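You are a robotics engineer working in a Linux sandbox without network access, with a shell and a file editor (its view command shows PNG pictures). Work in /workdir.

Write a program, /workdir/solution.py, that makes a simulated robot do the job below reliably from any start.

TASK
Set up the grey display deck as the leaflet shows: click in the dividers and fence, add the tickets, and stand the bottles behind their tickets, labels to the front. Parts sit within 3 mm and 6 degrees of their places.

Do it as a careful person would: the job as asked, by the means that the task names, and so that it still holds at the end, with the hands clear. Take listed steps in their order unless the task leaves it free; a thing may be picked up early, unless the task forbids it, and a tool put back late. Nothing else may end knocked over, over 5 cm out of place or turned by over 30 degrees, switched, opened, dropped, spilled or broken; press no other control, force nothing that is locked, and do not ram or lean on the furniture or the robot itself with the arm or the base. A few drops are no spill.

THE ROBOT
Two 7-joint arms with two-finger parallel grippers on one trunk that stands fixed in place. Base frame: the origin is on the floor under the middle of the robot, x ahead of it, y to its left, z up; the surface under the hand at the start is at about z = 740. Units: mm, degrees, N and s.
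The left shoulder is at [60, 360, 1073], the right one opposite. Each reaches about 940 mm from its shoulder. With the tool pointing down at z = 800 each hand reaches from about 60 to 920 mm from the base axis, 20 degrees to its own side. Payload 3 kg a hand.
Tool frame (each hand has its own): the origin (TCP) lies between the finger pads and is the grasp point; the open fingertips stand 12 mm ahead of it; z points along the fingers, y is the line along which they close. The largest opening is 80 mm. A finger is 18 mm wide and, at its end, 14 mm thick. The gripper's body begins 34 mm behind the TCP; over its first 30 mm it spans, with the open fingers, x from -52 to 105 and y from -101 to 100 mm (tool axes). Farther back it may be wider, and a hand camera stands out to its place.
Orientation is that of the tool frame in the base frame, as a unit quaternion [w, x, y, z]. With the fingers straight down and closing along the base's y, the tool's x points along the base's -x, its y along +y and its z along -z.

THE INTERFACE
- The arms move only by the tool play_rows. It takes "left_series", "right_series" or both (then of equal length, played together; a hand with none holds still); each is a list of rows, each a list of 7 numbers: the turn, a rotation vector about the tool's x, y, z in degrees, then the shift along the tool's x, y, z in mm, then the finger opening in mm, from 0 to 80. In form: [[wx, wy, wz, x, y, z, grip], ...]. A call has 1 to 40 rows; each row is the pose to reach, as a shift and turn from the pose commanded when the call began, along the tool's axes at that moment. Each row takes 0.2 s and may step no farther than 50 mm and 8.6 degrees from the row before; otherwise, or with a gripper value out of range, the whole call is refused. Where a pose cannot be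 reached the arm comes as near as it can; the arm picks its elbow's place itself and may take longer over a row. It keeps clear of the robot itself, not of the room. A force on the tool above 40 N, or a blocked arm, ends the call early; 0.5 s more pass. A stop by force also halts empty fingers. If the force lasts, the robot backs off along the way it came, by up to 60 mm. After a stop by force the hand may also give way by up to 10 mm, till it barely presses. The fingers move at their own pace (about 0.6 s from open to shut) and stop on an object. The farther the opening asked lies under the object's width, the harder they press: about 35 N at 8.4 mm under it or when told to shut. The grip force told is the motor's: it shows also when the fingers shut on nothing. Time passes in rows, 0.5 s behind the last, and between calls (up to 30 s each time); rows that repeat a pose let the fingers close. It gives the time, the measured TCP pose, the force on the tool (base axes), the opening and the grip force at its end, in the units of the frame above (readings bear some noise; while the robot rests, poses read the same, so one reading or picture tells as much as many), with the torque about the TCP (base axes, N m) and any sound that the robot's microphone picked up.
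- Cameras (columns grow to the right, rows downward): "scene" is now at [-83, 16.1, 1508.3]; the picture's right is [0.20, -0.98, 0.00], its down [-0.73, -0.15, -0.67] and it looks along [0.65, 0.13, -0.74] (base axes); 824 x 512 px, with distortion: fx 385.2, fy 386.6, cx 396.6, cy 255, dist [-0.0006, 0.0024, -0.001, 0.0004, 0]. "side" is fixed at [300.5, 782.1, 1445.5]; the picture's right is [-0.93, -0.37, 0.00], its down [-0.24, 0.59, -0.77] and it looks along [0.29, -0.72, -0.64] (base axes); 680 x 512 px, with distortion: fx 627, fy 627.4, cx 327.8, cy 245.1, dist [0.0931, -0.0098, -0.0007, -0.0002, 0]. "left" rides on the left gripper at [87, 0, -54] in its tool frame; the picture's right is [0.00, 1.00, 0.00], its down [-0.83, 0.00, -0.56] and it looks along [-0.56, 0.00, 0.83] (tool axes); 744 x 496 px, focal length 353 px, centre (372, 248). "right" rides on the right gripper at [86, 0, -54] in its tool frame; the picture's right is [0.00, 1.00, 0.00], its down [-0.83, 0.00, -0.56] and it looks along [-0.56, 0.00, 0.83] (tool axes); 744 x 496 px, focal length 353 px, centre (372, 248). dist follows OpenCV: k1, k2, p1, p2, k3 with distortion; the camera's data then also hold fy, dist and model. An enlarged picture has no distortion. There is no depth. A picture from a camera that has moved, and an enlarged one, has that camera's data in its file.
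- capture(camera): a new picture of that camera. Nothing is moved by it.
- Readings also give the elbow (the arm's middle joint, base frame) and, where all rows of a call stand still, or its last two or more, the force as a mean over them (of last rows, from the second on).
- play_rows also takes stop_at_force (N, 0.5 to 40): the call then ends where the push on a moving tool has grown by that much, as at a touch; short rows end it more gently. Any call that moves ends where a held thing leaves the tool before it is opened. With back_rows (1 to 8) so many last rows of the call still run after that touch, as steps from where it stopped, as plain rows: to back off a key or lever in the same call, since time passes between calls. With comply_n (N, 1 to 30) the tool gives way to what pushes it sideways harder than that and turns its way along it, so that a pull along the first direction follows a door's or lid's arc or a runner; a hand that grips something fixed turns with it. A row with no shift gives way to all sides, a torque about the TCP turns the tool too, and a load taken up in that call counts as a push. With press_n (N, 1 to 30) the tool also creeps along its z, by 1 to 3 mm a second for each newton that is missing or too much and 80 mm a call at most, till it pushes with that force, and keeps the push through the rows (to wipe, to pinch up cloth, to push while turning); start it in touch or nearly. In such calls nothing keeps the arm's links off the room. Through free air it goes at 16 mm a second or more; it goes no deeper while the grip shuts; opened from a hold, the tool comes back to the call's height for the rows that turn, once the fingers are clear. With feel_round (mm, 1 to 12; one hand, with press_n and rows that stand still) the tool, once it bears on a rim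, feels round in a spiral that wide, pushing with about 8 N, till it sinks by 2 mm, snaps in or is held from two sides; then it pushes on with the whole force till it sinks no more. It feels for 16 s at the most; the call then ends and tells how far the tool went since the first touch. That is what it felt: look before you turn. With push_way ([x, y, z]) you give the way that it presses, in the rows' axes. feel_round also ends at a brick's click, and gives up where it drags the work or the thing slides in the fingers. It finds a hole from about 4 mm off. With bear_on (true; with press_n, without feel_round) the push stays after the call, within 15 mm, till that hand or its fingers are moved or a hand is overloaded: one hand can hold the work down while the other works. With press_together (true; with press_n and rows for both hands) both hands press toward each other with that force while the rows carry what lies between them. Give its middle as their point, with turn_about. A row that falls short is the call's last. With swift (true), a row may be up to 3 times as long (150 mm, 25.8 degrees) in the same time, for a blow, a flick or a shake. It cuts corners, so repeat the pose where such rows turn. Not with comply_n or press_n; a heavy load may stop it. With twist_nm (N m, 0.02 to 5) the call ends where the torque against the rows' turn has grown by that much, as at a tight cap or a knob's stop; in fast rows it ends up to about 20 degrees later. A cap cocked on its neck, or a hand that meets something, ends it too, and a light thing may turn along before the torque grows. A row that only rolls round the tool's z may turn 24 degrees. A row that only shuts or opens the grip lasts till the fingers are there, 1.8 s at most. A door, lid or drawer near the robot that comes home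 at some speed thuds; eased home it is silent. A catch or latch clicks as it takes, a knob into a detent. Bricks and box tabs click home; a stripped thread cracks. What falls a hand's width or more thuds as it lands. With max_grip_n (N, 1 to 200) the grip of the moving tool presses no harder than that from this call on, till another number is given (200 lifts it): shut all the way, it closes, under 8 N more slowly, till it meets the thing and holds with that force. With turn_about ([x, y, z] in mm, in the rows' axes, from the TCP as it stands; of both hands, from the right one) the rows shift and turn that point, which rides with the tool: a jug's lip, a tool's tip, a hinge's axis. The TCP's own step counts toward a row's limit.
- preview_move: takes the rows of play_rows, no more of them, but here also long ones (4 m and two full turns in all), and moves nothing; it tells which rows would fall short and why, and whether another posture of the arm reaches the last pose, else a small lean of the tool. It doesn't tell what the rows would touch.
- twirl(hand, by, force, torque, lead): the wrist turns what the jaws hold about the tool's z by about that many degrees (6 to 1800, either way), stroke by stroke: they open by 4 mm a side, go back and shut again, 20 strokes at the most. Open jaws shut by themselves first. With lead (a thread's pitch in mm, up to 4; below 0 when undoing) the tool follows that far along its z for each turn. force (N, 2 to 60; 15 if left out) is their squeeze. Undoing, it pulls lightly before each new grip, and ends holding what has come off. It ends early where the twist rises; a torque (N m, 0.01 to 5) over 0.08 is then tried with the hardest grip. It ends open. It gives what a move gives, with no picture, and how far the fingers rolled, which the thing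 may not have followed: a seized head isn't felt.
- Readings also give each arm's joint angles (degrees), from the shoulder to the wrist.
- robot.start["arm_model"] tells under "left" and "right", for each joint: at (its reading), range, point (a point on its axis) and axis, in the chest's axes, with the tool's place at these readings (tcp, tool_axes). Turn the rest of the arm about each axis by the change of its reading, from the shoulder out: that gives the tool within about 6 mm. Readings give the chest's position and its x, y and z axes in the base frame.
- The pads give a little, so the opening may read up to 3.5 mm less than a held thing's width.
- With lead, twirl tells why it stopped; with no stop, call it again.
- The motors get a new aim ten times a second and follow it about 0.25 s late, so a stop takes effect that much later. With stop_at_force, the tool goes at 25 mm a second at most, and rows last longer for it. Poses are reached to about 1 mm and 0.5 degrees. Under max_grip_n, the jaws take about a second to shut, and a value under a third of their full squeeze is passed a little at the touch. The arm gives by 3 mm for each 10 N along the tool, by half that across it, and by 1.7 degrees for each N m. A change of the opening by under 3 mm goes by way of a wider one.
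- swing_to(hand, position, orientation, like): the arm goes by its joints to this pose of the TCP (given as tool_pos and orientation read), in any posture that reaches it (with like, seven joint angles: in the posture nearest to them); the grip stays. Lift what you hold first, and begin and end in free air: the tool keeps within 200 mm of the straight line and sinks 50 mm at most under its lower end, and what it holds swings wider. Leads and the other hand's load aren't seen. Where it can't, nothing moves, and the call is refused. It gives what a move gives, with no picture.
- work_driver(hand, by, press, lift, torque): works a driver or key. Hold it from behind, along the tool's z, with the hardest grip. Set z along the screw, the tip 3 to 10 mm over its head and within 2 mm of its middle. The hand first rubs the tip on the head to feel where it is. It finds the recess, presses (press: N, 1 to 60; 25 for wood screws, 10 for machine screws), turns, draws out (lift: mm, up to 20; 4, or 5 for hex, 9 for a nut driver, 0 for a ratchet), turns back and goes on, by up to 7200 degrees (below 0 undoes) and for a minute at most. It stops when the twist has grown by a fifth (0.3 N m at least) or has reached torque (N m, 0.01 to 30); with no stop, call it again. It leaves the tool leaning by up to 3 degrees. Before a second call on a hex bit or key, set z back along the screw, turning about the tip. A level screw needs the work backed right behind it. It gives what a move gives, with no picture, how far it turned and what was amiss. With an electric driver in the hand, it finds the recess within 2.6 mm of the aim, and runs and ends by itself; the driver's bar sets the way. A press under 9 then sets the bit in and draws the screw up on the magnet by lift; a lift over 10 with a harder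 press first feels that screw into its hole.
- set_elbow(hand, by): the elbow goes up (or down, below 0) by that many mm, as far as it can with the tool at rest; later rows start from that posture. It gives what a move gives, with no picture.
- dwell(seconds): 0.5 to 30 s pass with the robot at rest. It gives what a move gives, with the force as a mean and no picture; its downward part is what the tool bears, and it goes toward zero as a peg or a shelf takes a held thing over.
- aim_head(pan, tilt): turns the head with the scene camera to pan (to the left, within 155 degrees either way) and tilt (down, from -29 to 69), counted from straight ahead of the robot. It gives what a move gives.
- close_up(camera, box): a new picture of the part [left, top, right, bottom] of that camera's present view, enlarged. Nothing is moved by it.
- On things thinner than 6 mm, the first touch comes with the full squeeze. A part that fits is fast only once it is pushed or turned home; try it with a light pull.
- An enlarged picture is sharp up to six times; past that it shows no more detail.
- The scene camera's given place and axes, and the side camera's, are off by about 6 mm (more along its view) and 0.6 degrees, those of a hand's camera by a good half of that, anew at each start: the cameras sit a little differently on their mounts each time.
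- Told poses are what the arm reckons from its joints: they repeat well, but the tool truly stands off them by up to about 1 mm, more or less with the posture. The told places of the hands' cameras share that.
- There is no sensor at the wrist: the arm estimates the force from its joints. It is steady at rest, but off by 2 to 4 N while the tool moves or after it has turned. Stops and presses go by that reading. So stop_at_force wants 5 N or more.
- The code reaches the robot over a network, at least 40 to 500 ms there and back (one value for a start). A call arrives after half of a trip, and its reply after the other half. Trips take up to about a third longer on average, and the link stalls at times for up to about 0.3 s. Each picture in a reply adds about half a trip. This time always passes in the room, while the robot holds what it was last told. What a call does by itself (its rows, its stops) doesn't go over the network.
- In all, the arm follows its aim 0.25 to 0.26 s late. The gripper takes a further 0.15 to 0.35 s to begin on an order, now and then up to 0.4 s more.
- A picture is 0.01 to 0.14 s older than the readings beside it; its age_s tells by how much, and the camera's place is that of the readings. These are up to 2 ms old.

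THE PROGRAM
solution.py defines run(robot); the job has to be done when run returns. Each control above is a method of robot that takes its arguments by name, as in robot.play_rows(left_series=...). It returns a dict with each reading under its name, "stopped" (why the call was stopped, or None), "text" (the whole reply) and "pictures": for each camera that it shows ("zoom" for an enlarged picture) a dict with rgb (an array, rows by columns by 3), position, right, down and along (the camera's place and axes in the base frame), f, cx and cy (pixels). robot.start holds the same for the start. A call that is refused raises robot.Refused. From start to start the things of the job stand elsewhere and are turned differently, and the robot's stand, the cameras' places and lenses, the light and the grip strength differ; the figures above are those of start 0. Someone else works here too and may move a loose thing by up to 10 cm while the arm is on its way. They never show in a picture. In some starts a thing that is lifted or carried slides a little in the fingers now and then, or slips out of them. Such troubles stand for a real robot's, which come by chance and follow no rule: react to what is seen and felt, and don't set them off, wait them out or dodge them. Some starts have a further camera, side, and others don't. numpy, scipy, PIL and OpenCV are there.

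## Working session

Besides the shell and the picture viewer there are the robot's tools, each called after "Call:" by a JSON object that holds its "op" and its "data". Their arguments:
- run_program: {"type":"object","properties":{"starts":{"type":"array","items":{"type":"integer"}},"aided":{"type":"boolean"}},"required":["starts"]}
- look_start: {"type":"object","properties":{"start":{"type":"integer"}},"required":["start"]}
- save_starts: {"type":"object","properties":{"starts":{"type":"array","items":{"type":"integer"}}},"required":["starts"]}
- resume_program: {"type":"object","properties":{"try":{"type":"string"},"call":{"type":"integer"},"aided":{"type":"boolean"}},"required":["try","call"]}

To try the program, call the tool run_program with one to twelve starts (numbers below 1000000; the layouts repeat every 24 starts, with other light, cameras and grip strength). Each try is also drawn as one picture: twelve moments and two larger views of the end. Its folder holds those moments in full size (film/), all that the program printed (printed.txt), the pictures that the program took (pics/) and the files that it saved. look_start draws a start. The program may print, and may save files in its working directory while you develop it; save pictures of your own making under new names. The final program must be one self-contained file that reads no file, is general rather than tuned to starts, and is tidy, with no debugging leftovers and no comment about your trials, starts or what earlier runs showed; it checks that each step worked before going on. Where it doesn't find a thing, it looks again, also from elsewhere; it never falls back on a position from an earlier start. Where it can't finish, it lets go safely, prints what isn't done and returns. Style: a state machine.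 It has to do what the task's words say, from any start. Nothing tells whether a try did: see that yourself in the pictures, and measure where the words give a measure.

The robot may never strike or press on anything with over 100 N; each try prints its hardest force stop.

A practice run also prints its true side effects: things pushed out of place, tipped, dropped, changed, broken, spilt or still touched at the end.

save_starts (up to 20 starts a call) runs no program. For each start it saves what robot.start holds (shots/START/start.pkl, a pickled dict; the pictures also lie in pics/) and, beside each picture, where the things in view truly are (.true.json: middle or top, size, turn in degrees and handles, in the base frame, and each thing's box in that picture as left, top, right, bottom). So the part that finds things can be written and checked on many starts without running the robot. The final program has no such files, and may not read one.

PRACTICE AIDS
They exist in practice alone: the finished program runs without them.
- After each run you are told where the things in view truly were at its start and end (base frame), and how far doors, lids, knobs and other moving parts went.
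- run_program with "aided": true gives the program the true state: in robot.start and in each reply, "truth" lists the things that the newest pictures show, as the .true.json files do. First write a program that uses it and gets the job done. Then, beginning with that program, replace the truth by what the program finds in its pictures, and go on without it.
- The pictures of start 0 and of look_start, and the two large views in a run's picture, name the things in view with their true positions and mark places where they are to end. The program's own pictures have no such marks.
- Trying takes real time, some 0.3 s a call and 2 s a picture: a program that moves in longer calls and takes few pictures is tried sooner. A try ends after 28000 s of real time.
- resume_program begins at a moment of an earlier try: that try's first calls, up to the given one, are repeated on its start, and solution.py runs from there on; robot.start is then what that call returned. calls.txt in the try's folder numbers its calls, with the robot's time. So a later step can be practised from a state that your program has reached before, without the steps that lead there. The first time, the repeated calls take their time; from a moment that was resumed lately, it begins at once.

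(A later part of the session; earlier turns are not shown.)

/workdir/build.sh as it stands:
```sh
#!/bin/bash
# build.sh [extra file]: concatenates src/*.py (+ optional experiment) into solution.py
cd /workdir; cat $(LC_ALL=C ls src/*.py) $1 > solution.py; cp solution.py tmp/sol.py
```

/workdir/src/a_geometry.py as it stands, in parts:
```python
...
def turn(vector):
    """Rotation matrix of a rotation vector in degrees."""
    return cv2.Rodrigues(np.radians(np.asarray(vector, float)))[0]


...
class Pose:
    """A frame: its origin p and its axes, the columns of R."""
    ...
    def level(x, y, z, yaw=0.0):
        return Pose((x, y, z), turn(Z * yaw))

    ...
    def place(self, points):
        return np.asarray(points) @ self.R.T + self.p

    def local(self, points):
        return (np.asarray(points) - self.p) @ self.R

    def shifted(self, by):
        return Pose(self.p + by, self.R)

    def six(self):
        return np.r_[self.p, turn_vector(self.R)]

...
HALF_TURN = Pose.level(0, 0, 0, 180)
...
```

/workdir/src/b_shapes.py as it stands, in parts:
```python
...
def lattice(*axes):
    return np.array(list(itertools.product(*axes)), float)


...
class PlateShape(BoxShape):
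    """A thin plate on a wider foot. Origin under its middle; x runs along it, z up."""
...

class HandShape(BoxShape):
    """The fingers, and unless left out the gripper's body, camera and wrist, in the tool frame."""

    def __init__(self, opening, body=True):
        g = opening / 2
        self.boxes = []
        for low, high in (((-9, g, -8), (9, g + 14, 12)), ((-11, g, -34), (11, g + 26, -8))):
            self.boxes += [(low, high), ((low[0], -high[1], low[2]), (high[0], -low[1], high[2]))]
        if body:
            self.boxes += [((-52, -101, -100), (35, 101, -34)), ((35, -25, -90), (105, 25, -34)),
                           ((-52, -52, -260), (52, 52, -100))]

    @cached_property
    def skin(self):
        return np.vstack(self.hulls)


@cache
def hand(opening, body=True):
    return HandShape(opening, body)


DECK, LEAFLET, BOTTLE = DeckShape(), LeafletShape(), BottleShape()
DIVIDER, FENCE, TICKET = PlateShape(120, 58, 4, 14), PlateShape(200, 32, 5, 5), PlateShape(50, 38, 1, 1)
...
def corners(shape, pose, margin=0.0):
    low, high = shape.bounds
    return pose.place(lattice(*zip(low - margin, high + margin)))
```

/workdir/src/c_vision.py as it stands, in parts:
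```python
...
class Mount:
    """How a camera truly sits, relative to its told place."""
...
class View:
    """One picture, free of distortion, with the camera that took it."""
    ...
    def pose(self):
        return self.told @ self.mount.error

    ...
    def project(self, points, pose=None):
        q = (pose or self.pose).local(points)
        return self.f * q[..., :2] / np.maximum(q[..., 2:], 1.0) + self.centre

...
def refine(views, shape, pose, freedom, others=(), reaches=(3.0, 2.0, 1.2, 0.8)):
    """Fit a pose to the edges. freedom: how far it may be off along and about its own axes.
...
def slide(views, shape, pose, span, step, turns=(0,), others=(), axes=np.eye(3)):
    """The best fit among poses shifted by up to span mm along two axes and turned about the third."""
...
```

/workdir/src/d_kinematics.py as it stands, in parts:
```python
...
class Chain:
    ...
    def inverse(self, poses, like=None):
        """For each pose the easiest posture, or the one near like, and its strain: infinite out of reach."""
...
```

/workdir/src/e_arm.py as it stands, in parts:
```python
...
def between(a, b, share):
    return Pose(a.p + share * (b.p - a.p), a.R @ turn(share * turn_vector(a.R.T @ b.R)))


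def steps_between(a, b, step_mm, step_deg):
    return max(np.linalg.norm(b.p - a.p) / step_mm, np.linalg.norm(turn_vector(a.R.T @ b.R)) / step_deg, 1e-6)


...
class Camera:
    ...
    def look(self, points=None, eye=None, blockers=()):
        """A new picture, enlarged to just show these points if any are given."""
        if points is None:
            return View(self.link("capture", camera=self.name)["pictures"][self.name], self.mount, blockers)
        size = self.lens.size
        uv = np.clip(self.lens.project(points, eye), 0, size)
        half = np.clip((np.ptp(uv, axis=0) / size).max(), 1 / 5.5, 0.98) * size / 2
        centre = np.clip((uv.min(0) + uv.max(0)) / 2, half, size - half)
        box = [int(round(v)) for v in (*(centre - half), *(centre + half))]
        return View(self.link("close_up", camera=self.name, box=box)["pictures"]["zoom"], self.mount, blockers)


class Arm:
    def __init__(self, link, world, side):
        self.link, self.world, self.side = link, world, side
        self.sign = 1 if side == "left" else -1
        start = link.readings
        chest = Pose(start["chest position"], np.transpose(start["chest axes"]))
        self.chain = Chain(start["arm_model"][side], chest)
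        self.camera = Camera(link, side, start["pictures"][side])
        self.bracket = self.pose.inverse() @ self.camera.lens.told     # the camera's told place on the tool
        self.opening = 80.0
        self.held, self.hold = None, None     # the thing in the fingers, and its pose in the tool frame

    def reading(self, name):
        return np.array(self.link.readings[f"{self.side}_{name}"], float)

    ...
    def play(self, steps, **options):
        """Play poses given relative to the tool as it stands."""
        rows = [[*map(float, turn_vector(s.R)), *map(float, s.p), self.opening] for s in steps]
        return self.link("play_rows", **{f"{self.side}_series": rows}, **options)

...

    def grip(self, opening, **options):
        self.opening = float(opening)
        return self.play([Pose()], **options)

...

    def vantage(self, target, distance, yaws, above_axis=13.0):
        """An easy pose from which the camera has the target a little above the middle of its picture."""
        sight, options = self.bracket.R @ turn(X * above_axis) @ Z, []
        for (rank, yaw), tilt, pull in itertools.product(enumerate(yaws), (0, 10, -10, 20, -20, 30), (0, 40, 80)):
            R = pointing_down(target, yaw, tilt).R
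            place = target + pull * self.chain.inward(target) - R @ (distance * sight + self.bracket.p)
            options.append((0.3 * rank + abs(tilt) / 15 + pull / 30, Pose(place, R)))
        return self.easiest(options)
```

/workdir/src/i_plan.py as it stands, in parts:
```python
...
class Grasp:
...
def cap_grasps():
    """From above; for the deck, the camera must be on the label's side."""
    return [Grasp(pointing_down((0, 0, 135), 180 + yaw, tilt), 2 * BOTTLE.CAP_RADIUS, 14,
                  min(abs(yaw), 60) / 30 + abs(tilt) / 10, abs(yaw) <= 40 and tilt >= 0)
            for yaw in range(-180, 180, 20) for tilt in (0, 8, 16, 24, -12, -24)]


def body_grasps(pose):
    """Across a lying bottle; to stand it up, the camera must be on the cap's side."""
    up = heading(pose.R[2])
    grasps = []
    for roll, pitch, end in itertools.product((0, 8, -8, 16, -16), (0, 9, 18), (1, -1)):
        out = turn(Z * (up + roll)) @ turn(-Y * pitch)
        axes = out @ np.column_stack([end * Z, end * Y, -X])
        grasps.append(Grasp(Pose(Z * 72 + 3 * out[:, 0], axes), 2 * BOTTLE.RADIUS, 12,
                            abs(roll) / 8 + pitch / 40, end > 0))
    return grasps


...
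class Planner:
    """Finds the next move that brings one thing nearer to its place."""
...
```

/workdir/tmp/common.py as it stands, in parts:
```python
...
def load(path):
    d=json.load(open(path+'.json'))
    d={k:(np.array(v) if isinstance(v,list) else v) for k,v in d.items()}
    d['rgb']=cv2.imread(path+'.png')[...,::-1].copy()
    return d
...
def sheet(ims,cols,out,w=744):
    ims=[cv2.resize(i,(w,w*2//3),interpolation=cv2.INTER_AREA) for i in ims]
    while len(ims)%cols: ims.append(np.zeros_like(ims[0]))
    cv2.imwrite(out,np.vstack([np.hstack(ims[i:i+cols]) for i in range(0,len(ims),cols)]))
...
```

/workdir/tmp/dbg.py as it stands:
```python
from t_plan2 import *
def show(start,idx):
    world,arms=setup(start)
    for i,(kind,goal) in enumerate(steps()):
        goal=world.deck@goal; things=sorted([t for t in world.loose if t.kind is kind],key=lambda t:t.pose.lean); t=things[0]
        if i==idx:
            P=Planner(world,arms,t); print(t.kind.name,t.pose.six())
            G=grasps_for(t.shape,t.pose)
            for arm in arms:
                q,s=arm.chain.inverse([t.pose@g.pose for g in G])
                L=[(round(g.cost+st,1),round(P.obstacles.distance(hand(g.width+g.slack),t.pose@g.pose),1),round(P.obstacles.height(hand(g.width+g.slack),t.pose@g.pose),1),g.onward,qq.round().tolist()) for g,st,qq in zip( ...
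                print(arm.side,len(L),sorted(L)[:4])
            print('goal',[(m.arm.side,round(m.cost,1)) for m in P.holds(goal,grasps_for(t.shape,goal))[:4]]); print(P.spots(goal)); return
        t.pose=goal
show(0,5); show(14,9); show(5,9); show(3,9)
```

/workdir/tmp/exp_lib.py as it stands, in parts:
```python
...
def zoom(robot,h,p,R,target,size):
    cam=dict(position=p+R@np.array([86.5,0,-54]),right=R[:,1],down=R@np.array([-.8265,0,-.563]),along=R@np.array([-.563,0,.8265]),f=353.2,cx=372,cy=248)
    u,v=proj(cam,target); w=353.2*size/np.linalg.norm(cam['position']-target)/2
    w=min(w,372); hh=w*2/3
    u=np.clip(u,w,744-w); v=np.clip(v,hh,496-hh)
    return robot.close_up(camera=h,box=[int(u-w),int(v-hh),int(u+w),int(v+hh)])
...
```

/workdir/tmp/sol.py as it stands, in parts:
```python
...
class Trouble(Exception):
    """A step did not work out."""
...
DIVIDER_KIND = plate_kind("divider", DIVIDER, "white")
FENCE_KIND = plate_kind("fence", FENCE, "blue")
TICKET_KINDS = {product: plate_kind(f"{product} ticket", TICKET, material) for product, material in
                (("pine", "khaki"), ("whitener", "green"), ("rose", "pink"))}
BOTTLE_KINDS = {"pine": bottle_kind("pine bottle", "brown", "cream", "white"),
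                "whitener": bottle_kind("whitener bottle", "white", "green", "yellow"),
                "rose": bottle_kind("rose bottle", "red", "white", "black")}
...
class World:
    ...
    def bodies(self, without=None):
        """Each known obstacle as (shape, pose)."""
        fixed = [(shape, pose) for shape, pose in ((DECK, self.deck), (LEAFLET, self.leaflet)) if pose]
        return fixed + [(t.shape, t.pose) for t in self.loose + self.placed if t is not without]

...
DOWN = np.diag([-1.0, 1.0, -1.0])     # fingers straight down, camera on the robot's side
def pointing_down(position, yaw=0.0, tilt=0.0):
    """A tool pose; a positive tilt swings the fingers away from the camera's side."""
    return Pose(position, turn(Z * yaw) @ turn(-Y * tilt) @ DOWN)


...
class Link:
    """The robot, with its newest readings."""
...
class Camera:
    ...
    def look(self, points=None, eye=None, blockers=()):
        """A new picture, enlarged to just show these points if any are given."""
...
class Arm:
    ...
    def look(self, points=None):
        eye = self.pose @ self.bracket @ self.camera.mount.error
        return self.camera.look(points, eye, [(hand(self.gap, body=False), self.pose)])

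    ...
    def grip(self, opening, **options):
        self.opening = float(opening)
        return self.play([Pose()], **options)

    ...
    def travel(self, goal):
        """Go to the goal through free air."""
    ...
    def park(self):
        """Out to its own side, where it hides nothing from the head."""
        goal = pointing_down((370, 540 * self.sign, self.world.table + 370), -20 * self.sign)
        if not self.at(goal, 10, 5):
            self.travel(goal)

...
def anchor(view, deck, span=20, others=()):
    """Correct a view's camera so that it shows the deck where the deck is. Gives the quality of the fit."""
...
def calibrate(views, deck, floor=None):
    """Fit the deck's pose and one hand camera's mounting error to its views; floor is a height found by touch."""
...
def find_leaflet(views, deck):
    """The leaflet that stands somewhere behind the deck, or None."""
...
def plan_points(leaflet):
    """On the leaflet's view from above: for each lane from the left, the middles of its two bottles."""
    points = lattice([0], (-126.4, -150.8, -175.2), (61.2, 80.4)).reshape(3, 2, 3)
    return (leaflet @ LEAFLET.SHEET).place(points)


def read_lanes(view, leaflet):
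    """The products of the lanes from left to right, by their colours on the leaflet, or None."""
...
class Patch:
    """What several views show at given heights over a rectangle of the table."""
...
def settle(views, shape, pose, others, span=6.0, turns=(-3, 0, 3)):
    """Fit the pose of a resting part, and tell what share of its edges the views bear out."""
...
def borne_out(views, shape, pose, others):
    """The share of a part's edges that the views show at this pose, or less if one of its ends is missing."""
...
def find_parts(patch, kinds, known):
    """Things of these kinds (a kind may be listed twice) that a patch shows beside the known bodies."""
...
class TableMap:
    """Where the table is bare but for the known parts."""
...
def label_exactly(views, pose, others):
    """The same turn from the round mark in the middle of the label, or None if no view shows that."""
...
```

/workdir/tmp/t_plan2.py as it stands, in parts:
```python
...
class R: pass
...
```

```bash
cd /workdir/tmp && sed -i 's/^        t.pose=goal/        t.pose=goal; world.loose.remove(t); world.placed.append(t)/; s/^show(0,5); //; /print(.goal/s/; print(P.spots(goal))//' dbg.py && python3 dbg.py | sed 's/np.float64//g' | cut -c1-330; cat > exp3.py <<'E'
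def run(robot):
    link=Link(robot); world=World(740.); L,R=Arm(link,world,'left'),Arm(link,world,'right')
    L.park(); R.park()
    c=np.array([480.,-120,960])
    L.travel(Pose(c+(0,330,60),turn(Z*-90)@turn(-Y*45)@DOWN))
    for yaw,g in ((90,20.),(0,20.),(90,60.)):
        R.opening=g; R.travel(pointing_down(c,yaw)); R.grip(g)
        L.look(corners(hand(g,False),R.pose,12)); L.look(c+lattice((-120,120),(-120,120),(-20,200)))
        print(R.pose.six(),R.gap)
E
cd ..; ./build.sh tmp/exp3.py
```

```text
rose bottle [894.88129017 456.30903288 763.          71.95817689 -60.38007969  49.77782228]
left 6 [((3.4), (-3.2), (2.2), False, [-6.0, 71.0, 7.0, 56.0, -6.0, 38.0, -99.0]), ((3.5), (-3.2), (2.2), True, [-4.0, 70.0, 3.0, 56.0, 0.0, 38.0, 79.0]), ((3.6), (-1.2), (1.0), False, [-4.0, 70.0, 6.0, 57.0, -19.0, 37.0, -87.0]), ((3.9), (-1.2), (1.0), True, [-1.0, 70.0, -0.0, 58.0, -11.0, 36.0, 90.0])]
right 0 []
goal [('right', (1.5)), ('right', (1.7)), ('right', (2.0)), ('right', (2.1))]
rose bottle [871.55587558 492.28421028 763.          88.94980639 -42.42688128  71.48566565]
left 0 []
right 0 []
goal [('left', (0.3)), ('right', (0.8)), ('left', (1.0)), ('left', (1.0))]
rose bottle [865.34727662 551.47077677 763.          81.03017692 -51.62191595  61.11222847]
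left 5 [((3.2), (40.0), (2.2), False, [-12.0, 70.0, 7.0, 58.0, -9.0, 37.0, -88.0]), ((3.6), (15.5), (2.2), True, [-9.0, 69.0, 2.0, 58.0, -2.0, 37.0, 89.0]), ((3.7), (40.0), (1.0), False, [-10.0, 70.0, 5.0, 57.0, -21.0, 39.0, -76.0]), ((4.3), (40.0), (-0.0), False, [-8.0, 71.0, 5.0, 54.0, -33.0, 44.0, -66.0])]
right 0 []
goal [('left', (0.2)), ('left', (0.9)), ('left', (0.9)), ('left', (1.0))]
```

Call:
{"op": "run_program", "data": {"starts": [0]}}

```text
start 0: the program ran to its end; ended at 27 s after 15 calls; force stops 0; side effects: none; picture: runs/010_start0/film.png
truly, at the start (base frame, mm): pine price ticket middle [504.0, 95.0, 759.0], turned -77.0 degrees; small pine disinfectant bottle middle [597.0, 241.0, 762.0], turned -91.0 degrees; small pine disinfectant bottle middle [623.0, 402.0, 763.0], turned -92.0 degrees; whitener price ticket middle [520.0, -67.0, 759.0], turned 35.0 degrees; small fabric whitener bottle middle [626.0, 314.0, 762.0], turned -91.0 degrees; small fabric whitener bottle middle [438.0, -45.0, 762.0], turned -173.0 degrees; rose price ticket middle [564.0, 151.0, 759.0], turned -96.0 degrees; small rose floor cleaner bottle middle [795.0, 379.0, 763.0], turned -175.0 degrees; small rose floor cleaner bottle middle [755.0, 235.0, 811.0], turned 40.0 degrees; lane divider middle [719.0, -120.0, 769.0], turned -105.0 degrees; lane divider middle [705.0, -176.0, 769.0], turned -78.0 degrees; front fence middle [588.0, -245.0, 756.0], turned -9.0 degrees; offer peg middle [560.0, 558.0, 752.0], turned 90.0 degrees; thumb nut middle [680.0, 493.0, 747.0], turned 90.0 degrees; offer peg middle [620.0, 558.0, 752.0], turned 90.0 degrees
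truly, at the end (base frame, mm): pine price ticket middle [504.0, 95.0, 759.0], turned -77.0 degrees; small pine disinfectant bottle middle [597.0, 241.0, 762.0], turned -91.0 degrees; small pine disinfectant bottle middle [623.0, 402.0, 763.0], turned -92.0 degrees; whitener price ticket middle [520.0, -67.0, 759.0], turned 35.0 degrees; small fabric whitener bottle middle [626.0, 314.0, 762.0], turned -91.0 degrees; small fabric whitener bottle middle [438.0, -45.0, 762.0], turned -173.0 degrees; rose price ticket middle [564.0, 151.0, 759.0], turned -96.0 degrees; small rose floor cleaner bottle middle [795.0, 379.0, 763.0], turned -175.0 degrees; small rose floor cleaner bottle middle [755.0, 235.0, 811.0], turned 40.0 degrees; lane divider middle [719.0, -120.0, 769.0], turned -105.0 degrees; lane divider middle [705.0, -176.0, 769.0], turned -78.0 degrees; front fence middle [588.0, -245.0, 756.0], turned -9.0 degrees; thumb nut middle [680.0, 493.0, 747.0], turned 90.0 degrees; offer peg middle [560.0, 558.0, 752.0], turned 90.0 degrees
[ 4.80700000e+02 -1.19300000e+02  9.61100000e+02  1.27018077e+02
 -1.27377901e+02  1.79912290e-01] 20.3
[ 4.79900000e+02 -1.20500000e+02  9.60400000e+02 -3.59080944e-01
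  1.79540472e+02  5.38621417e-01] 20.3
[ 4.80100000e+02 -1.20300000e+02  9.60200000e+02  1.26837784e+02
 -1.27557431e+02  1.79911751e-01] 60.3
```

```bash
cd /workdir/tmp && cat > t_hand.py <<'E'
from ds import *
fs=sorted(glob.glob('/workdir/runs/010_start0/pics/*zoom.json')); ims=[]
for i,f in enumerate(fs):
    v=View(load(f[:-5]),Mount()); yaw,g=((90,20.3),(0,20.3),(90,60.3))[i//2]; p=pointing_down((480,-120,960.3),yaw)
    im=v.rgb.astype(np.uint8)[...,::-1].copy()
    for h in hand(g).hulls:
        uv=v.project(p.place(h)).astype(int)
        for a in range(8):
            for b in (1,2,4):
                if not a&b: cv2.line(im,tuple(map(int,uv[a])),tuple(map(int,uv[a|b])),(0,255,255),1)
    ims.append(im)
sheet(ims,2,'m1.png')
E
python3 t_hand.py
```

```text
(no output)
```

View /workdir/tmp/m1.png

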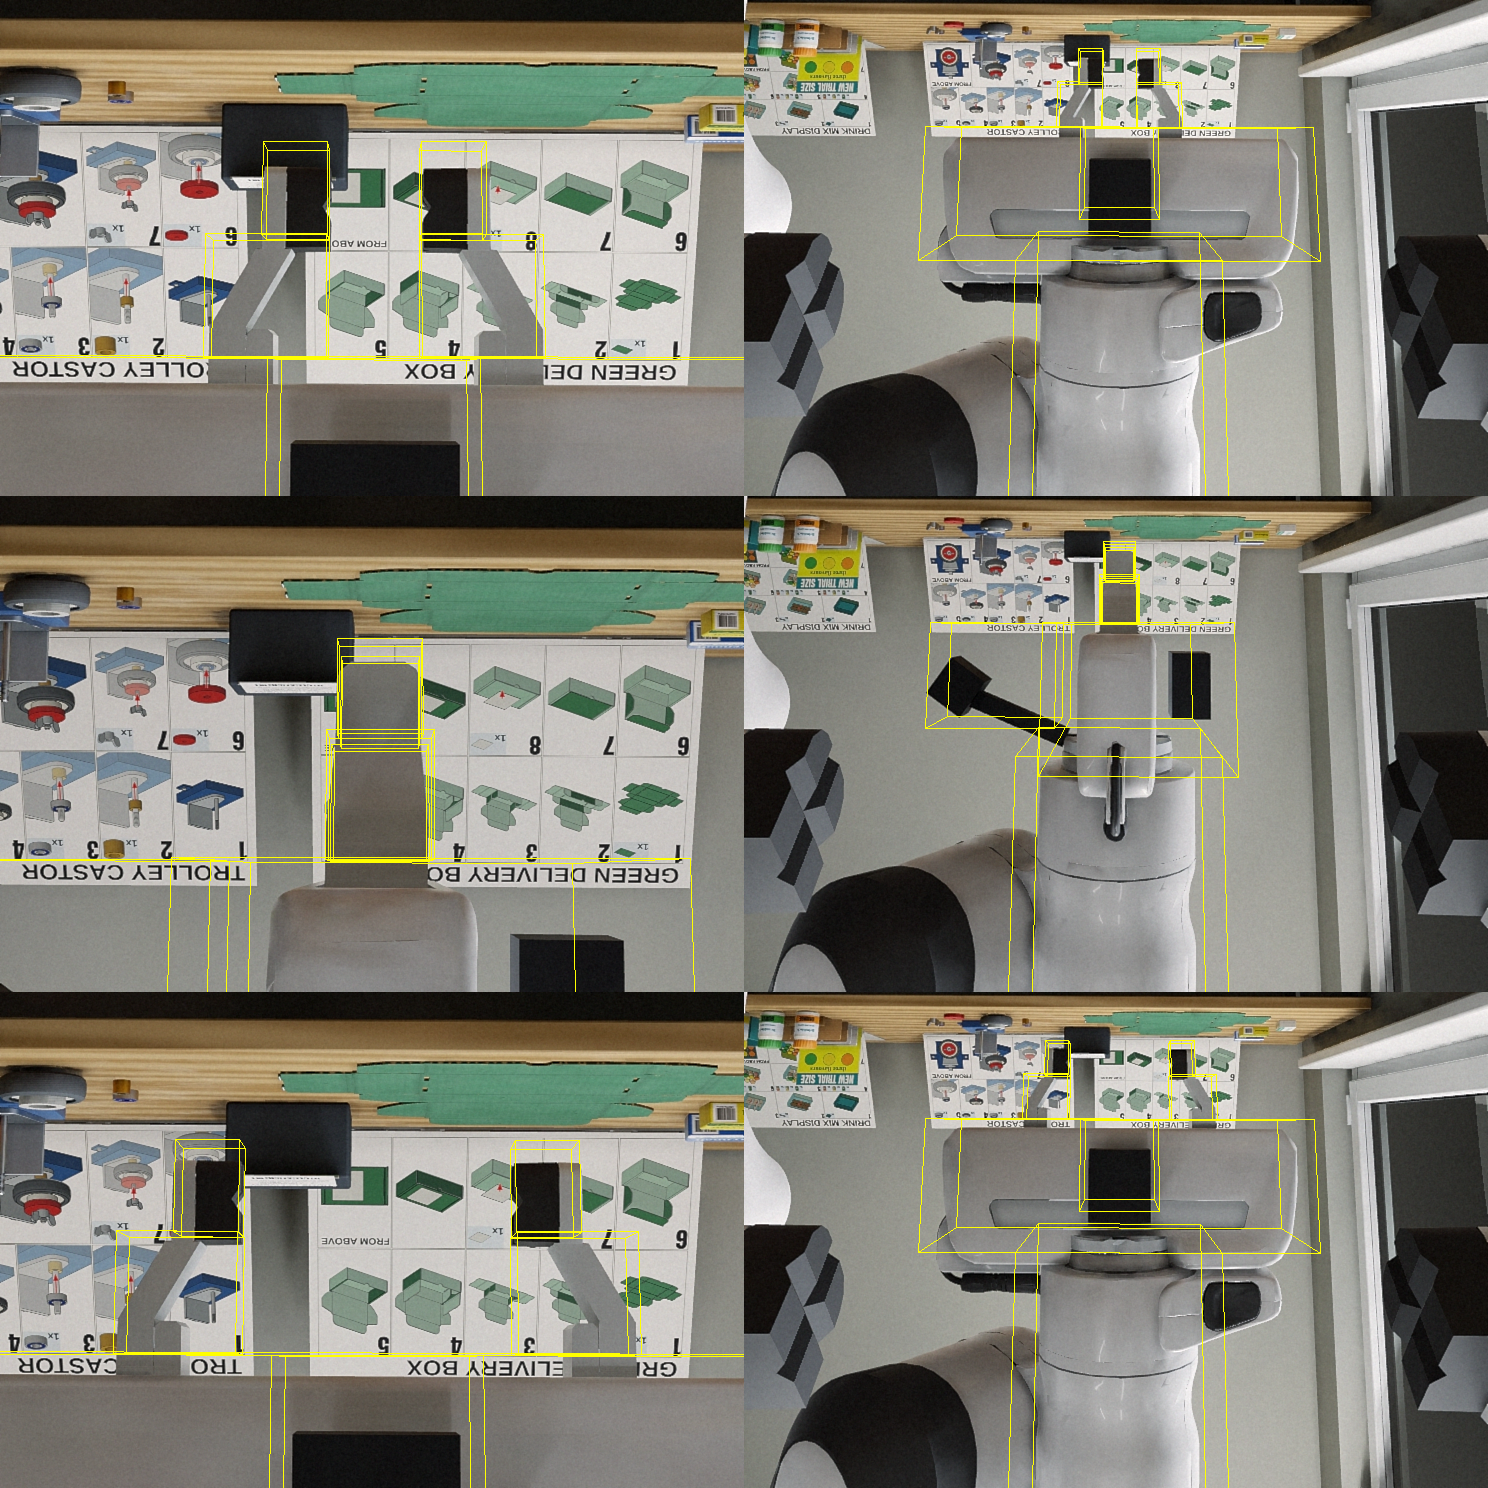

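```bash
cd /workdir && python3 - <<'E'
p='/workdir/src/b_shapes.py'
s=open(p).read()
a=s.index("class HandShape"); b=s.index("@cache\ndef hand")
s=s[:a]+'''class HandShape(BoxShape):
    """The fingers, and unless left out the gripper's body, camera and wrist, in the tool frame."""
    TIP = 12.0
    BODY = [((-23, -101, -170), (23, 101, -34)), ((-52, -20, -84), (-23, 20, -41)),
            ((68, -20, -80), (105, 20, -41)), ((23, -12, -100), (68, 12, -56)), ((-46, -46, -250), (46, 46, -100))]

    def __init__(self, opening, body=True):
        self.boxes = list(self.BODY) if body else []
        for x, thickness, z0, z1 in ((9, 14, -6, self.TIP), (10, 20, -17, -6), (11, 26, -34, -17)):
            inner, outer = opening / 2, opening / 2 + thickness
            self.boxes += [((-x, inner, z0), (x, outer, z1)), ((-x, -outer, z0), (x, -inner, z1))]

    @cached_property
    def skin(self):
        return np.vstack(self.hulls)


'''+s[b:]
s=s.replace('''@cache
def hand(opening, body=True):
    return HandShape(opening, body)
''','''def hand(opening, body=True):
    return hand_shape(round(opening), body)


hand_shape = cache(HandShape)''')
s=s.replace("cache(HandShape)\n\nDECK","cache(HandShape)\nDECK")
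open(p,'w').write(s)
p='/workdir/src/i_plan.py'
s=open(p).read()
s=s.replace("pointing_down((0, 0, 135)","pointing_down((0, 0, 137)")
a=s.index("    for roll, pitch, end in"); b=s.index("    return grasps\n")
s=s[:a]+'''    for roll, pitch, end in itertools.product((0, 8, -8, 15, -15, 20, -20), (0, 10, 20), (1, -1)):
        out = turn(Z * (up + roll)) @ turn(-Y * pitch)
        axes = out @ np.column_stack([end * Z, end * Y, -X])
        grasps.append(Grasp(Pose(Z * 68 + (3 + abs(roll) / 5) * out[:, 0], axes), 2 * BOTTLE.RADIUS, 10,
                            abs(roll) / 8 + pitch / 40, end > 0))
'''+s[b:]
open(p,'w').write(s)
p='/workdir/src/d_kinematics.py'
s=open(p).read()
s=s.replace("47.0) ","42.0) ")
open(p,'w').write(s)
p='/workdir/src/e_arm.py'
s=open(p).read()
s=s.replace('''        if points is None:
            return View(self.link("capture", camera=self.name)["pictures"][self.name], self.mount, blockers)
''','''        if points is None:
            self.lens = View(self.link("capture", camera=self.name)["pictures"][self.name], self.mount, blockers)
            return self.lens
''')
s=s.replace('''        self.held, self.hold = None, None     # the thing in the fingers, and its pose in the tool frame
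''','''        self.held, self.hold = None, None     # the thing in the fingers, and its pose in the tool frame
        self.parked = False
''').replace("        self.parked = False\n","")
s=s.replace('''    def grip(self, opening, **options):''','''    def creep(self, goal, force, step_mm=4.5):
        """Go slowly to the goal, or till the tool meets this force; tells whether it met it."""
        start = self.pose
        count = int(np.ceil(steps_between(start, goal, step_mm, 2.0)))
        rows = [start.inverse() @ between(start, goal, (i + 1) / count) for i in range(count)]
        return bool(self.play(rows, stop_at_force=force)["stopped"])

    def press(self, force, rows, **options):
        """Push straight down with this force for so many rows."""
        return self.play([Pose()] * rows, press_n=force, push_way=(-Z @ self.pose.R).tolist(), **options)

    def grip(self, opening, **options):''')
s=s.replace('''    def vantage(self, target, distance, yaws, above_axis=13.0):''','''    def look_from(self, target, distance, yaws, points=None):
        """Go where the camera has the target before it and take a picture; None if there is no such place."""
        pose = self.vantage(target, distance, yaws)
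        if pose is not None:
            self.travel(pose)
            return self.look(points)

    def vantage(self, target, distance, yaws, above_axis=13.0):''')
open(p,'w').write(s)
E
cat > src/j_job.py <<'E'
# ----------------------------------------------------------------------------
# The job
# ----------------------------------------------------------------------------

def note(*a):
    print("%.0f" % NOW[0].readings["time_s"], *a)


NOW = [None]


class Lost(Trouble):
    """A part is not where it was believed to be."""


@dataclass(eq=False)
class Step:
    title: str
    stage: int       # steps of one stage may be done in any order
    kind: Kind
    place: Pose      # in the deck's frame
    thing: Thing = None
    done: bool = False
    failures: int = 0


def leaflet_steps(lanes):
    seat, sides = -PlateShape.FOOT_HEIGHT, DECK.LANE * np.array([1, 0, -1])
    steps = [Step(f"the {name} divider", 0, DIVIDER_KIND, Pose.level(DECK.DIVIDER_X, side * DECK.LANE / 2, seat, 180))
             for name, side in (("left", 1), ("right", -1))]
    steps += [Step("the fence", 1, FENCE_KIND, Pose.level(DECK.FENCE_X, 0, seat, 90))]
    steps += [Step(f"the {product} ticket", 2, TICKET_KINDS[product], Pose.level(DECK.TICKET_X, y, seat, -90))
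              for product, y in zip(lanes, sides)]
    for stage, row, x in ((3, "back", DECK.BACK_ROW_X), (4, "front", DECK.FRONT_ROW_X)):
        steps += [Step(f"the {row} {product} bottle", stage, BOTTLE_KINDS[product], Pose.level(x, y, 0, 180))
                  for product, y in zip(lanes, sides)]
    return steps


class Job:
    """A state machine: each state is a method that does one thing, checks it and returns the next state."""
    TABLE_GUESS = 740.0

    def __init__(self, robot):
        self.link, self.world = Link(robot), World(self.TABLE_GUESS)
        self.arms = [Arm(self.link, self.world, side) for side in ("left", "right")]
        self.head = Camera(self.link, "scene", robot.start["pictures"]["scene"])
        self.steps, self.step, self.move, self.views = [], None, None, []
        self.missing, self.troubles = [], 0
        NOW[0] = self.link

    def run(self):
        state = self.find_deck
        while state:
            try:
                state = state()
            except (Trouble, self.link.robot.Refused) as trouble:
                note(f"{state.__name__}: {trouble}")
                state = self.after_trouble(trouble)

    def after_trouble(self, trouble):
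        self.troubles += 1
        if self.troubles > 6 or not self.steps:
            return None
        return self.recover

    def use(self, arm):
        for other in self.arms:
            if other is not arm:
                other.park()
        return arm

    def nearer_arm(self, point):
        return self.use(min(self.arms, key=lambda arm: np.linalg.norm(arm.chain.points[0] - point)))

    # Getting to know the table

    def find_deck(self):
        self.use(None)
        world, views = self.world, [self.head.look()]
        deck = find_deck(views[0], world.table)
        if deck is None:
            raise Trouble("the deck is not in sight")
        views += [self.head.look(deck.place(lattice((-240, 320), ys, (-18, 40)))) for ys in ((-110, 480), (-420, 130))]
        deck = slide(views, DECK, deck, 16, 2, range(-6, 7))[0]
        world.deck = refine(views, DECK, deck, (5, 5, 0, 0, 0, 2))[0]
        world.leaflet = find_leaflet(views, world.deck)
        if world.leaflet is None:
            raise Trouble("the leaflet is not in sight")
        self.views = views[1:]
        return self.survey

    def survey(self):
        """Each hand looks over its side of the table; the deck in these views tells how its camera sits."""
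        world, seen = self.world, {}
        for arm in sorted(self.arms, key=lambda arm: -np.linalg.norm(arm.chain.points[0] - world.deck.p)):
            self.use(arm)
            views = [arm.look_from(world.deck.place((x, y * arm.sign, 0)), distance, [-arm.sign * yaw])
                     for x, y, distance, yaw in ((0, 260, 420, -30), (30, 0, 400, -40), (70, 0, 330, 30),
                                                 (70, 0, 380, 100), (70, 0, 330, 170), (60, 240, 400, 80))]
            seen[arm] = [view for view in views if view]
        rough = calibrate(seen[arm], world.deck)
        if rough is None:
            raise Trouble("the hand camera does not show the deck well")
        floor = self.feel_floor(arm, rough)
        decks = [calibrate(views, world.deck, floor) for views in seen.values()]
        if None in decks:
            raise Trouble("the hand camera does not show the deck well")
        world.deck, world.table = between(*decks, 0.5), floor - DECK.HEIGHT
        note("deck", world.deck.six(), decks[0].p - decks[1].p)
        self.use(None)
        shares = [anchor(view, world.deck) for view in [*self.views, self.head.look(corners(DECK, world.deck))]]
        note("anchor", np.round(shares, 2))
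        if shares[-1] < 0.5:
            raise Trouble("the head camera does not show the deck well")
        self.views += [view for views in seen.values() for view in views]
        return self.read_leaflet

    def feel_floor(self, arm, deck):
        spot = pointing_down(deck.place((68, 0, HandShape.TIP)), deck.yaw)
        arm.opening = 0.0
        arm.travel(spot.shifted(Z * 70))
        arm.move(spot.shifted(Z * 14))
        for _ in range(4):
            arm.press(6, 6)
            if arm.reading("force")[2] > 4:
                floor = arm.pose.p[2] - HandShape.TIP - 0.4
                note("floor", floor, arm.reading("force"))
                arm.move(spot.shifted(Z * 70))
                return floor
        raise Trouble("the fingers did not find the deck's floor")

    def read_leaflet(self):
        world = self.world
        world.leaflet = refine(self.views, LEAFLET, slide(self.views, LEAFLET, world.leaflet, 24, 3, (-2, 0, 2))[0],
                               (5, 5, 1, 0, 0.5, 2), [(DECK, world.deck)])[0]
        plan = plan_points(world.leaflet).reshape(-1, 3)
        lanes = read_lanes(self.head.look(np.vstack([plan - 60, plan + 60])), world.leaflet)
        if lanes is None:
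            raise Trouble("the leaflet's plan cannot be read")
        self.steps = leaflet_steps(lanes)
        self.missing = [step.kind for step in self.steps]
        patch = self.search(self.views, world.deck.place((60, 20, 0)), (340, 520))
        world.map = TableMap(patch, world.loose)
        self.views = []
        return self.choose

    def search(self, views, centre, reach):
        """Add those of the missing parts that the views show round the centre."""
        known = self.world.bodies()
        patch = Patch(views, self.world.table, centre[:2] - reach, centre[:2] + reach, known)
        for thing in find_parts(patch, self.missing, known):
            self.missing.remove(thing.kind)
            self.world.loose.append(thing)
        return patch

    # Moving one part

    def goal(self, step):
        return self.world.deck @ step.place

    def choose(self):
        """The next move: on with the present step, or the easiest step of the first unfinished stage."""
        left = [step for step in self.steps if not step.done]
        if not left:
            return self.finish
        steps = [self.step] if self.step in left else [step for step in left if step.stage == left[0].stage]
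        options = []
        for step in steps:
            for thing in [step.thing] if step.thing in self.world.loose else self.world.loose:
                if thing.kind is step.kind:
                    planner, goal = Planner(self.world, self.arms, thing), self.goal(step)
                    in_the_way = DECK.distance(self.world.deck.local(thing.pose.place(thing.shape.skin))).min() < 40
                    options += [(move.cost - 4 * in_the_way, step, move)
                                for move in map(planner.next_move, [goal] + [goal @ HALF_TURN] * (step.kind is FENCE_KIND)) if move]
        if not options:
            raise Trouble("there is no way to take the next part")
        _, self.step, self.move = min(options, key=lambda option: option[0])
        self.step.thing = self.move.thing
        m = self.move
        note("==", self.step.title, m.arm.side, "cost %.1f" % m.cost, "grasp", m.grasp.pose.p, "tilt %.0f" % (180 - (m.target @ m.grasp.pose).lean), "to", m.target.p, "%.0f" % m.target.yaw)
        return self.approach

    def sight(self, arm, thing, span):
        """Bring a loose thing's pose up to date from where the hand is."""
        view, others = arm.look(), self.world.bodies(without=thing)
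        pose, _ = settle([view], thing.shape, thing.pose, others, span)
        share = borne_out([view], thing.shape, pose, others)
        note(" sight %.2f" % share, (thing.pose.inverse() @ pose).six())
        if share < 0.45:
            raise Lost(f"the {thing.kind.name} is not where it was")
        thing.pose = pose
        return view

    def approach(self):
        """Look at the part from over it, and bring the open fingers round it."""
        arm, thing, grasp = self.use(self.move.arm), self.move.thing, self.move.grasp
        arm.opening = grasp.width + grasp.slack
        extent = np.ptp(thing.pose.place(thing.shape.skin)[:, :2], axis=0).max()
        arm.travel(thing.pose @ grasp.pose @ Pose(-Z * (60 + extent / 3)))
        self.sight(arm, thing, 10)
        clear = 22 + grasp.width / 3
        arm.move(thing.pose @ grasp.pose @ Pose(-Z * clear))
        self.sight(arm, thing, 3)
        if arm.creep(thing.pose @ grasp.pose, 9):
            raise Trouble(f"the fingers met something on their way round the {thing.kind.name}")
        return self.take

    def take(self):
        arm, thing, grasp = self.move.arm, self.move.thing, self.move.grasp
        arm.grip(0)
        note(" gap", arm.gap, (thing.pose @ grasp.pose).local(arm.pose.p))
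        if not -3 < arm.gap - grasp.width < 1.5:
            raise Lost(f"the fingers did not close on the {thing.kind.name}")
        hold, meant = arm.pose.inverse() @ thing.pose, grasp.pose.inverse()
        arm.held, arm.hold = thing, meant.shifted((hold.p - meant.p) * (1, 0, 1))
        arm.move(arm.pose.shifted(Z * 30), step_mm=20)
        self.check_hold()
        return self.carry

    def check_hold(self):
        arm = self.move.arm
        if abs(arm.gap - self.move.grasp.width) > 3:
            raise Lost(f"the {arm.held.kind.name} slipped out of the fingers")

    def measure_hold(self, at_deck, span):
        """See how the part sits in the fingers; over the deck, the deck in the same picture is the yardstick."""
        self.check_hold()
        arm, world = self.move.arm, self.world
        shape, tool, others = arm.held.shape, arm.pose, world.bodies(without=arm.held)
        pose, views = tool @ arm.hold, [arm.look()]
        if at_deck:
            views[0].mount = Mount(views[0].mount.error)
            deck, share = refine(views, DECK, world.deck, (2, 2, 0.7, 0.15, 0.15, 0.3), others[1:] + [(shape, pose)], (3, 2, 1.2, 0.8))
            note("  deck %.2f" % share, (world.deck.inverse() @ deck).six())
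            if share > 0.4:
                views[0].mount.error = views[0].told.inverse() @ world.deck @ deck.inverse() @ views[0].pose
            views.append(self.head.look(corners(shape, pose, 15), blockers=[(hand(arm.gap), tool)]))
        before = pose
        pose = slide(views, shape, pose, span, span / 6, np.linspace(-span, span, 7), others, tool.R.T[[0, 2, 1]])[0]
        freedom = np.abs(np.array([[3, 0.7, 2], [0.7, 3, 0.5]]) @ arm.hold.R).ravel()
        pose, share = refine(views, shape, pose, freedom, others)
        if shape is BOTTLE and at_deck:
            turned = label_exactly(views, pose, others)
            note("  label", turned)
            if turned is None:
                raise Trouble("the label is not to be seen")
            pose = pose @ Pose(R=turn(Z * turned))
        note("  hold %.2f" % share, (before.inverse() @ pose).six(), [round(borne_out([v], shape, pose, others), 2) for v in views])
        if share < 0.4:
            raise Trouble(f"the {arm.held.kind.name} does not sit well in the fingers")
        arm.hold = tool.inverse() @ pose

    def bring(self, pose):
        """Put the held part at this pose, as exactly as the arm's readings allow."""
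        arm = self.move.arm
        for _ in range(3):
            if arm.move(pose @ arm.hold.inverse(), step_mm=25)["stopped"]:
                raise Trouble(f"the {arm.held.kind.name} met something")
            if steps_between(arm.pose @ arm.hold, pose, 0.6, 0.35) < 1:
                break

    def carry(self):
        arm, target, deck = self.move.arm, self.move.target, self.world.deck
        at_deck = DECK.distance(deck.local(target.p)) < 1
        rise = {BOTTLE: (-8, 0, 64), DIVIDER: (-8, 0, 40)}.get(arm.held.shape, (0, 0, 26)) if at_deck else (0, 0, 26)
        arm.travel(target.shifted(deck.R @ rise) @ arm.hold.inverse())
        self.measure_hold(at_deck, 9)
        if not at_deck:
            return self.set_down
        self.bring(target.shifted(Z * (deck.p[2] + 5 - target.p[2])))
        self.measure_hold(True, 3)
        self.bring(target.shifted(Z * (deck.p[2] + 3 - target.p[2])))
        note("  aim", target.local((arm.pose @ arm.hold).p), (target.inverse() @ arm.pose @ arm.hold).six()[3:])
        return self.set_down if arm.held.shape is BOTTLE else self.insert

    def height_left(self):
        arm = self.move.arm
        return (arm.pose @ arm.hold).p[2] - self.move.target.p[2]

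    def insert(self):
        """Lower a plate's foot into its slot, feeling for the slot if it bears on the rim, and push it home."""
        arm = self.move.arm
        met = arm.creep(arm.pose.shifted(-Z * self.height_left()), 9, 2.5)
        note("  lowered", met, "%.1f" % self.height_left(), arm.reading("force"), "snap" in self.link.readings["text"])
        if self.height_left() > 5:
            reply = arm.press(18, 4, feel_round=3)
            note("  felt", "%.1f" % self.height_left(), reply["text"][-200:])
        reply = arm.press(20, 9)
        note("  pressed", "%.1f" % self.height_left(), arm.reading("force"), "snap" in reply["text"])
        if self.height_left() > 1.5:
            raise Trouble(f"the {arm.held.kind.name} did not go into its slot")
        return self.release

    def set_down(self):
        arm, target = self.move.arm, self.move.target
        if self.height_left() > 8:
            self.bring(target.shifted(Z * 6))
        met = arm.creep(arm.pose.shifted(-Z * (self.height_left() + 1)), 8, 2.0)
        note("  set", met, "%.1f" % self.height_left(), arm.reading("force"))
        return self.release

    def release(self):
        arm, thing, grasp = self.move.arm, self.move.thing, self.move.grasp
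        thing.pose, arm.held = self.move.target, None
        arm.grip(grasp.width + grasp.slack)
        arm.move(arm.pose @ Pose(-Z * 45), step_mm=30)
        return self.inspect if DECK.distance(self.world.deck.local(thing.pose.p)) < 1 else self.choose

    def inspect(self):
        """See that the part stayed in its place."""
        arm, thing, world = self.move.arm, self.move.thing, self.world
        goal, others = thing.pose, world.bodies(without=thing)
        if thing.shape is BOTTLE:
            arm.move(arm.pose.shifted(world.deck.R @ (-110, 0, 0)))
        view = arm.look()
        view.mount = Mount(view.mount.error)
        deck, share = refine([view], DECK, world.deck, (2, 2, 0.7, 0.15, 0.15, 0.3), world.bodies()[1:])
        view.mount.error = view.told.inverse() @ world.deck @ deck.inverse() @ view.pose
        pose, fit = refine([view], thing.shape, goal, (3, 3, 0, 0, 0, 0) if thing.shape is BOTTLE else (1, 1, 3, 0, 2, 0), others)
        note("  inspect %.2f %.2f" % (share, fit), (goal.inverse() @ pose).six(), label_exactly([view], pose, others) if thing.shape is BOTTLE else "")
        world.loose.remove(thing)
        world.placed.append(thing)
        self.step.done = True
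        return self.choose

    def recover(self):
        return None

    def finish(self):
        self.use(None)


def run(robot):
    np.set_printoptions(suppress=True, precision=1, linewidth=150)
    Job(robot).run()
E
./build.sh; cd tmp; time OMP_NUM_THREADS=1 python3 t_plan2.py 10 5
```

```text
5 [638. 100.] 17s d:L3(t19) d:R2(t9) f:R3 p:L2 w:L2 r:L2 r:L4 w:R4(t80)L1 p:L4(t70)L1 r:L13(t14)R3(t80)L1 w:L4(t70)L0 p:L3(t90)L1
10 [638. -50.] 20s d:R1 d:R1 f:R1 p:L2 w:R2 r:R2 r:L6R0 w:R4(t90)R2 p:L5(t80)L2(t7) r:L11(t90)R0 w:L5(t90)R0 p:L3(t90)L1
real	0m21.874s
user	0m39.625s
sys	0m0.195s
```

Call:
{"op": "run_program", "data": {"starts": [0]}}

```text
start 0: the program ran to its end; ended at 353 s after 210 calls; force stops 0; side effects: none; picture: runs/011_start0/film.png
truly, at the start (base frame, mm): pine price ticket middle [504.0, 95.0, 759.0], turned -77.0 degrees; small pine disinfectant bottle middle [597.0, 241.0, 762.0], turned -91.0 degrees; small pine disinfectant bottle middle [623.0, 402.0, 763.0], turned -92.0 degrees; whitener price ticket middle [520.0, -67.0, 759.0], turned 35.0 degrees; small fabric whitener bottle middle [626.0, 314.0, 762.0], turned -91.0 degrees; small fabric whitener bottle middle [438.0, -45.0, 762.0], turned -173.0 degrees; rose price ticket middle [564.0, 151.0, 759.0], turned -96.0 degrees; small rose floor cleaner bottle middle [795.0, 379.0, 763.0], turned -175.0 degrees; small rose floor cleaner bottle middle [755.0, 235.0, 811.0], turned 40.0 degrees; lane divider middle [719.0, -120.0, 769.0], turned -105.0 degrees; lane divider middle [705.0, -176.0, 769.0], turned -78.0 degrees; front fence middle [588.0, -245.0, 756.0], turned -9.0 degrees; offer peg middle [560.0, 558.0, 752.0], turned 90.0 degrees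; thumb nut middle [680.0, 493.0, 747.0], turned 90.0 degrees; offer peg middle [620.0, 558.0, 752.0], turned 90.0 degrees
truly, at the end (base frame, mm): pine price ticket middle [601.0, 121.0, 769.0], turned -90.0 degrees; small pine disinfectant bottle middle [597.0, 241.0, 762.0], turned -91.0 degrees; small pine disinfectant bottle middle [623.0, 402.0, 763.0], turned -92.0 degrees; whitener price ticket middle [601.0, 50.0, 769.0], turned -90.0 degrees; small fabric whitener bottle middle [626.0, 314.0, 762.0], turned -91.0 degrees; small fabric whitener bottle middle [462.0, -123.0, 811.0], turned 91.0 degrees; rose price ticket middle [601.0, -20.0, 769.0], turned -90.0 degrees; small rose floor cleaner bottle middle [795.0, 379.0, 763.0], turned -175.0 degrees; small rose floor cleaner bottle middle [729.0, -21.0, 829.0], turned -91.0 degrees; lane divider middle [704.0, 15.0, 779.0], turned -90.0 degrees; lane divider middle [704.0, 86.0, 779.0], turned -90.0 degrees; front fence middle [630.0, 50.0, 766.0], turned 90.0 degrees; offer peg middle [560.0, 558.0, 752.0], turned 90.0 degrees; drink mix name block middle [560.0, 645.0, 756.0], turned -85.0 degrees; offer peg middle [620.0, 558.0, 752.0], turned 90.0 degrees; shelf display leaflet middle [914.0, 57.0, 873.0], turned -87.0 degrees
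16   lowered False -0.0 [0.4 0.2 1.5] False
218   pressed -0.2 [-5.6 -4.2 19.8] False
221   inspect 0.98 0.97 [-0.4  0.3  0.6 -0.   0.9  0. ] 
221 == the pine ticket right cost 1.8 grasp [ 0.  0. 30.] tilt 0 to [601.2 120.9 749.7] -90
224  sight 0.90 [-1.5 -0.1 -0.   0.   0.  -0.2]
226  sight 0.98 [-0.5  0.2  0.   0.   0.   0. ]
229  gap 3.5 [ 0.4  0.7 -0.3]
233   deck 0.98 [-0.3  0.5  0.6  0.  -0.  -0. ]
233   hold 0.93 [ 2.  -0.3 -0.2 -0.  -1.8  0. ] [0.97, 0.8]
235   deck 0.99 [-0.3  0.7  0.6  0.  -0.1 -0. ]
235   hold 0.97 [-0.7 -0.   0.4 -0.1  1.4 -0.2] [0.96, 0.94]
237   aim [-0.5 -0.  10.9] [ 0.1 -0.3  0.1]
239   lowered False 0.4 [-0.2 -0.5  0.5] False
241   pressed -0.5 [-4.9 -7.  19.1] False
244   inspect 0.95 0.98 [-0.1  0.4 -1.1  0.  -0.1 -0. ] 
244 == the whitener ticket left cost 1.9 grasp [ 0.  0. 30.] tilt 0 to [601.2  50.2 749.7] -90
257  sight 0.95 [ 0.6  0.6 -0.   0.   0.   0.1]
258  sight 0.96 [ 0.3  0.1  0.   0.   0.  -0.3]
261  gap 3.5 [-0.4 -0.3 -0.2]
268   deck 0.95 [-1.   0.   0.4  0.  -0.   0.1]
268   hold 0.96 [ 0.6  0.1 -0.5 -0.  -0.9  0. ] [0.99, 0.86]
270   deck 0.86 [-0.9 -0.1  0.4  0.  -0.   0.1]
270   hold 0.99 [-0.6  0.2  1.   0.1  1.9  0.1] [0.99, 0.93]
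272   aim [ 0.2  0.2 11.3] [-0.2 -0.2  0.1]
274   lowered False 0.4 [-1.   2.7  0.2] False
276   pressed -0.2 [-6.4  4.4 20.3] False
280   inspect 0.95 0.99 [ 0.4  0.4 -0.1  0.  -0.8 -0. ] 
280 == the back rose bottle left cost 2.3 grasp [  0.   0. 137.] tilt 0 to [729.3 -20.5 757.7] -180
292  sight 0.75 [-0.3 -1.2  0.2  0.   0.  -0. ]
293  sight 0.72 [-0.1  0.  -0.   0.   0.  -0. ]
297  gap 26.6 [-0.7  0.5  0.3]
306   deck 0.93 [-0.5  0.6  0.3  0.  -0.   0. ]
306   label 0.0
306   hold 0.84 [-0.8  1.8 -0.2  0.3  0.7  0. ] [0.79, 0.84]
310   deck 0.92 [-0.3  0.6  0.1  0.1  0.   0.1]
310   label 0.0
310   hold 0.73 [ 0.1 -0.  -0.1  0.1 -0.3 -0. ] [0.82, 0.62]
312   aim [-0.3  0.2  3.4] [ 0.2 -0.  -0.2]
313   set False 0.2 [-1.3  0.7  0.1]
317   inspect 0.95 0.73 [-0.5 -0.3  0.   0.   0.   0. ] 0.0
317 == the back whitener bottle right cost 4.1 grasp [ 2.7 -1.3 68. ] tilt 90 to [ 463.3 -124.9  739.7] 0
332  sight 0.95 [ 1.6 -1.   0.3 -0.8 -1.   0. ]
333  sight 0.93 [ 0.5 -0.2 -0.2 -0.1 -0.1  0. ]
338  gap 45.6 [-0.3 -0.1 -0.6]
346   hold 0.93 [ 0.5 -0.9 -1.   0.3 -0.1  0. ] [0.92]
350   set False -0.9 [-0.4  1.2 -0.9]
353 == the back whitener bottle left cost 0.4 grasp [  0.   0. 137.] tilt 0 to [729.2  50.3 757.7] -180
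353 approach: there is no clear way for the right hand
```

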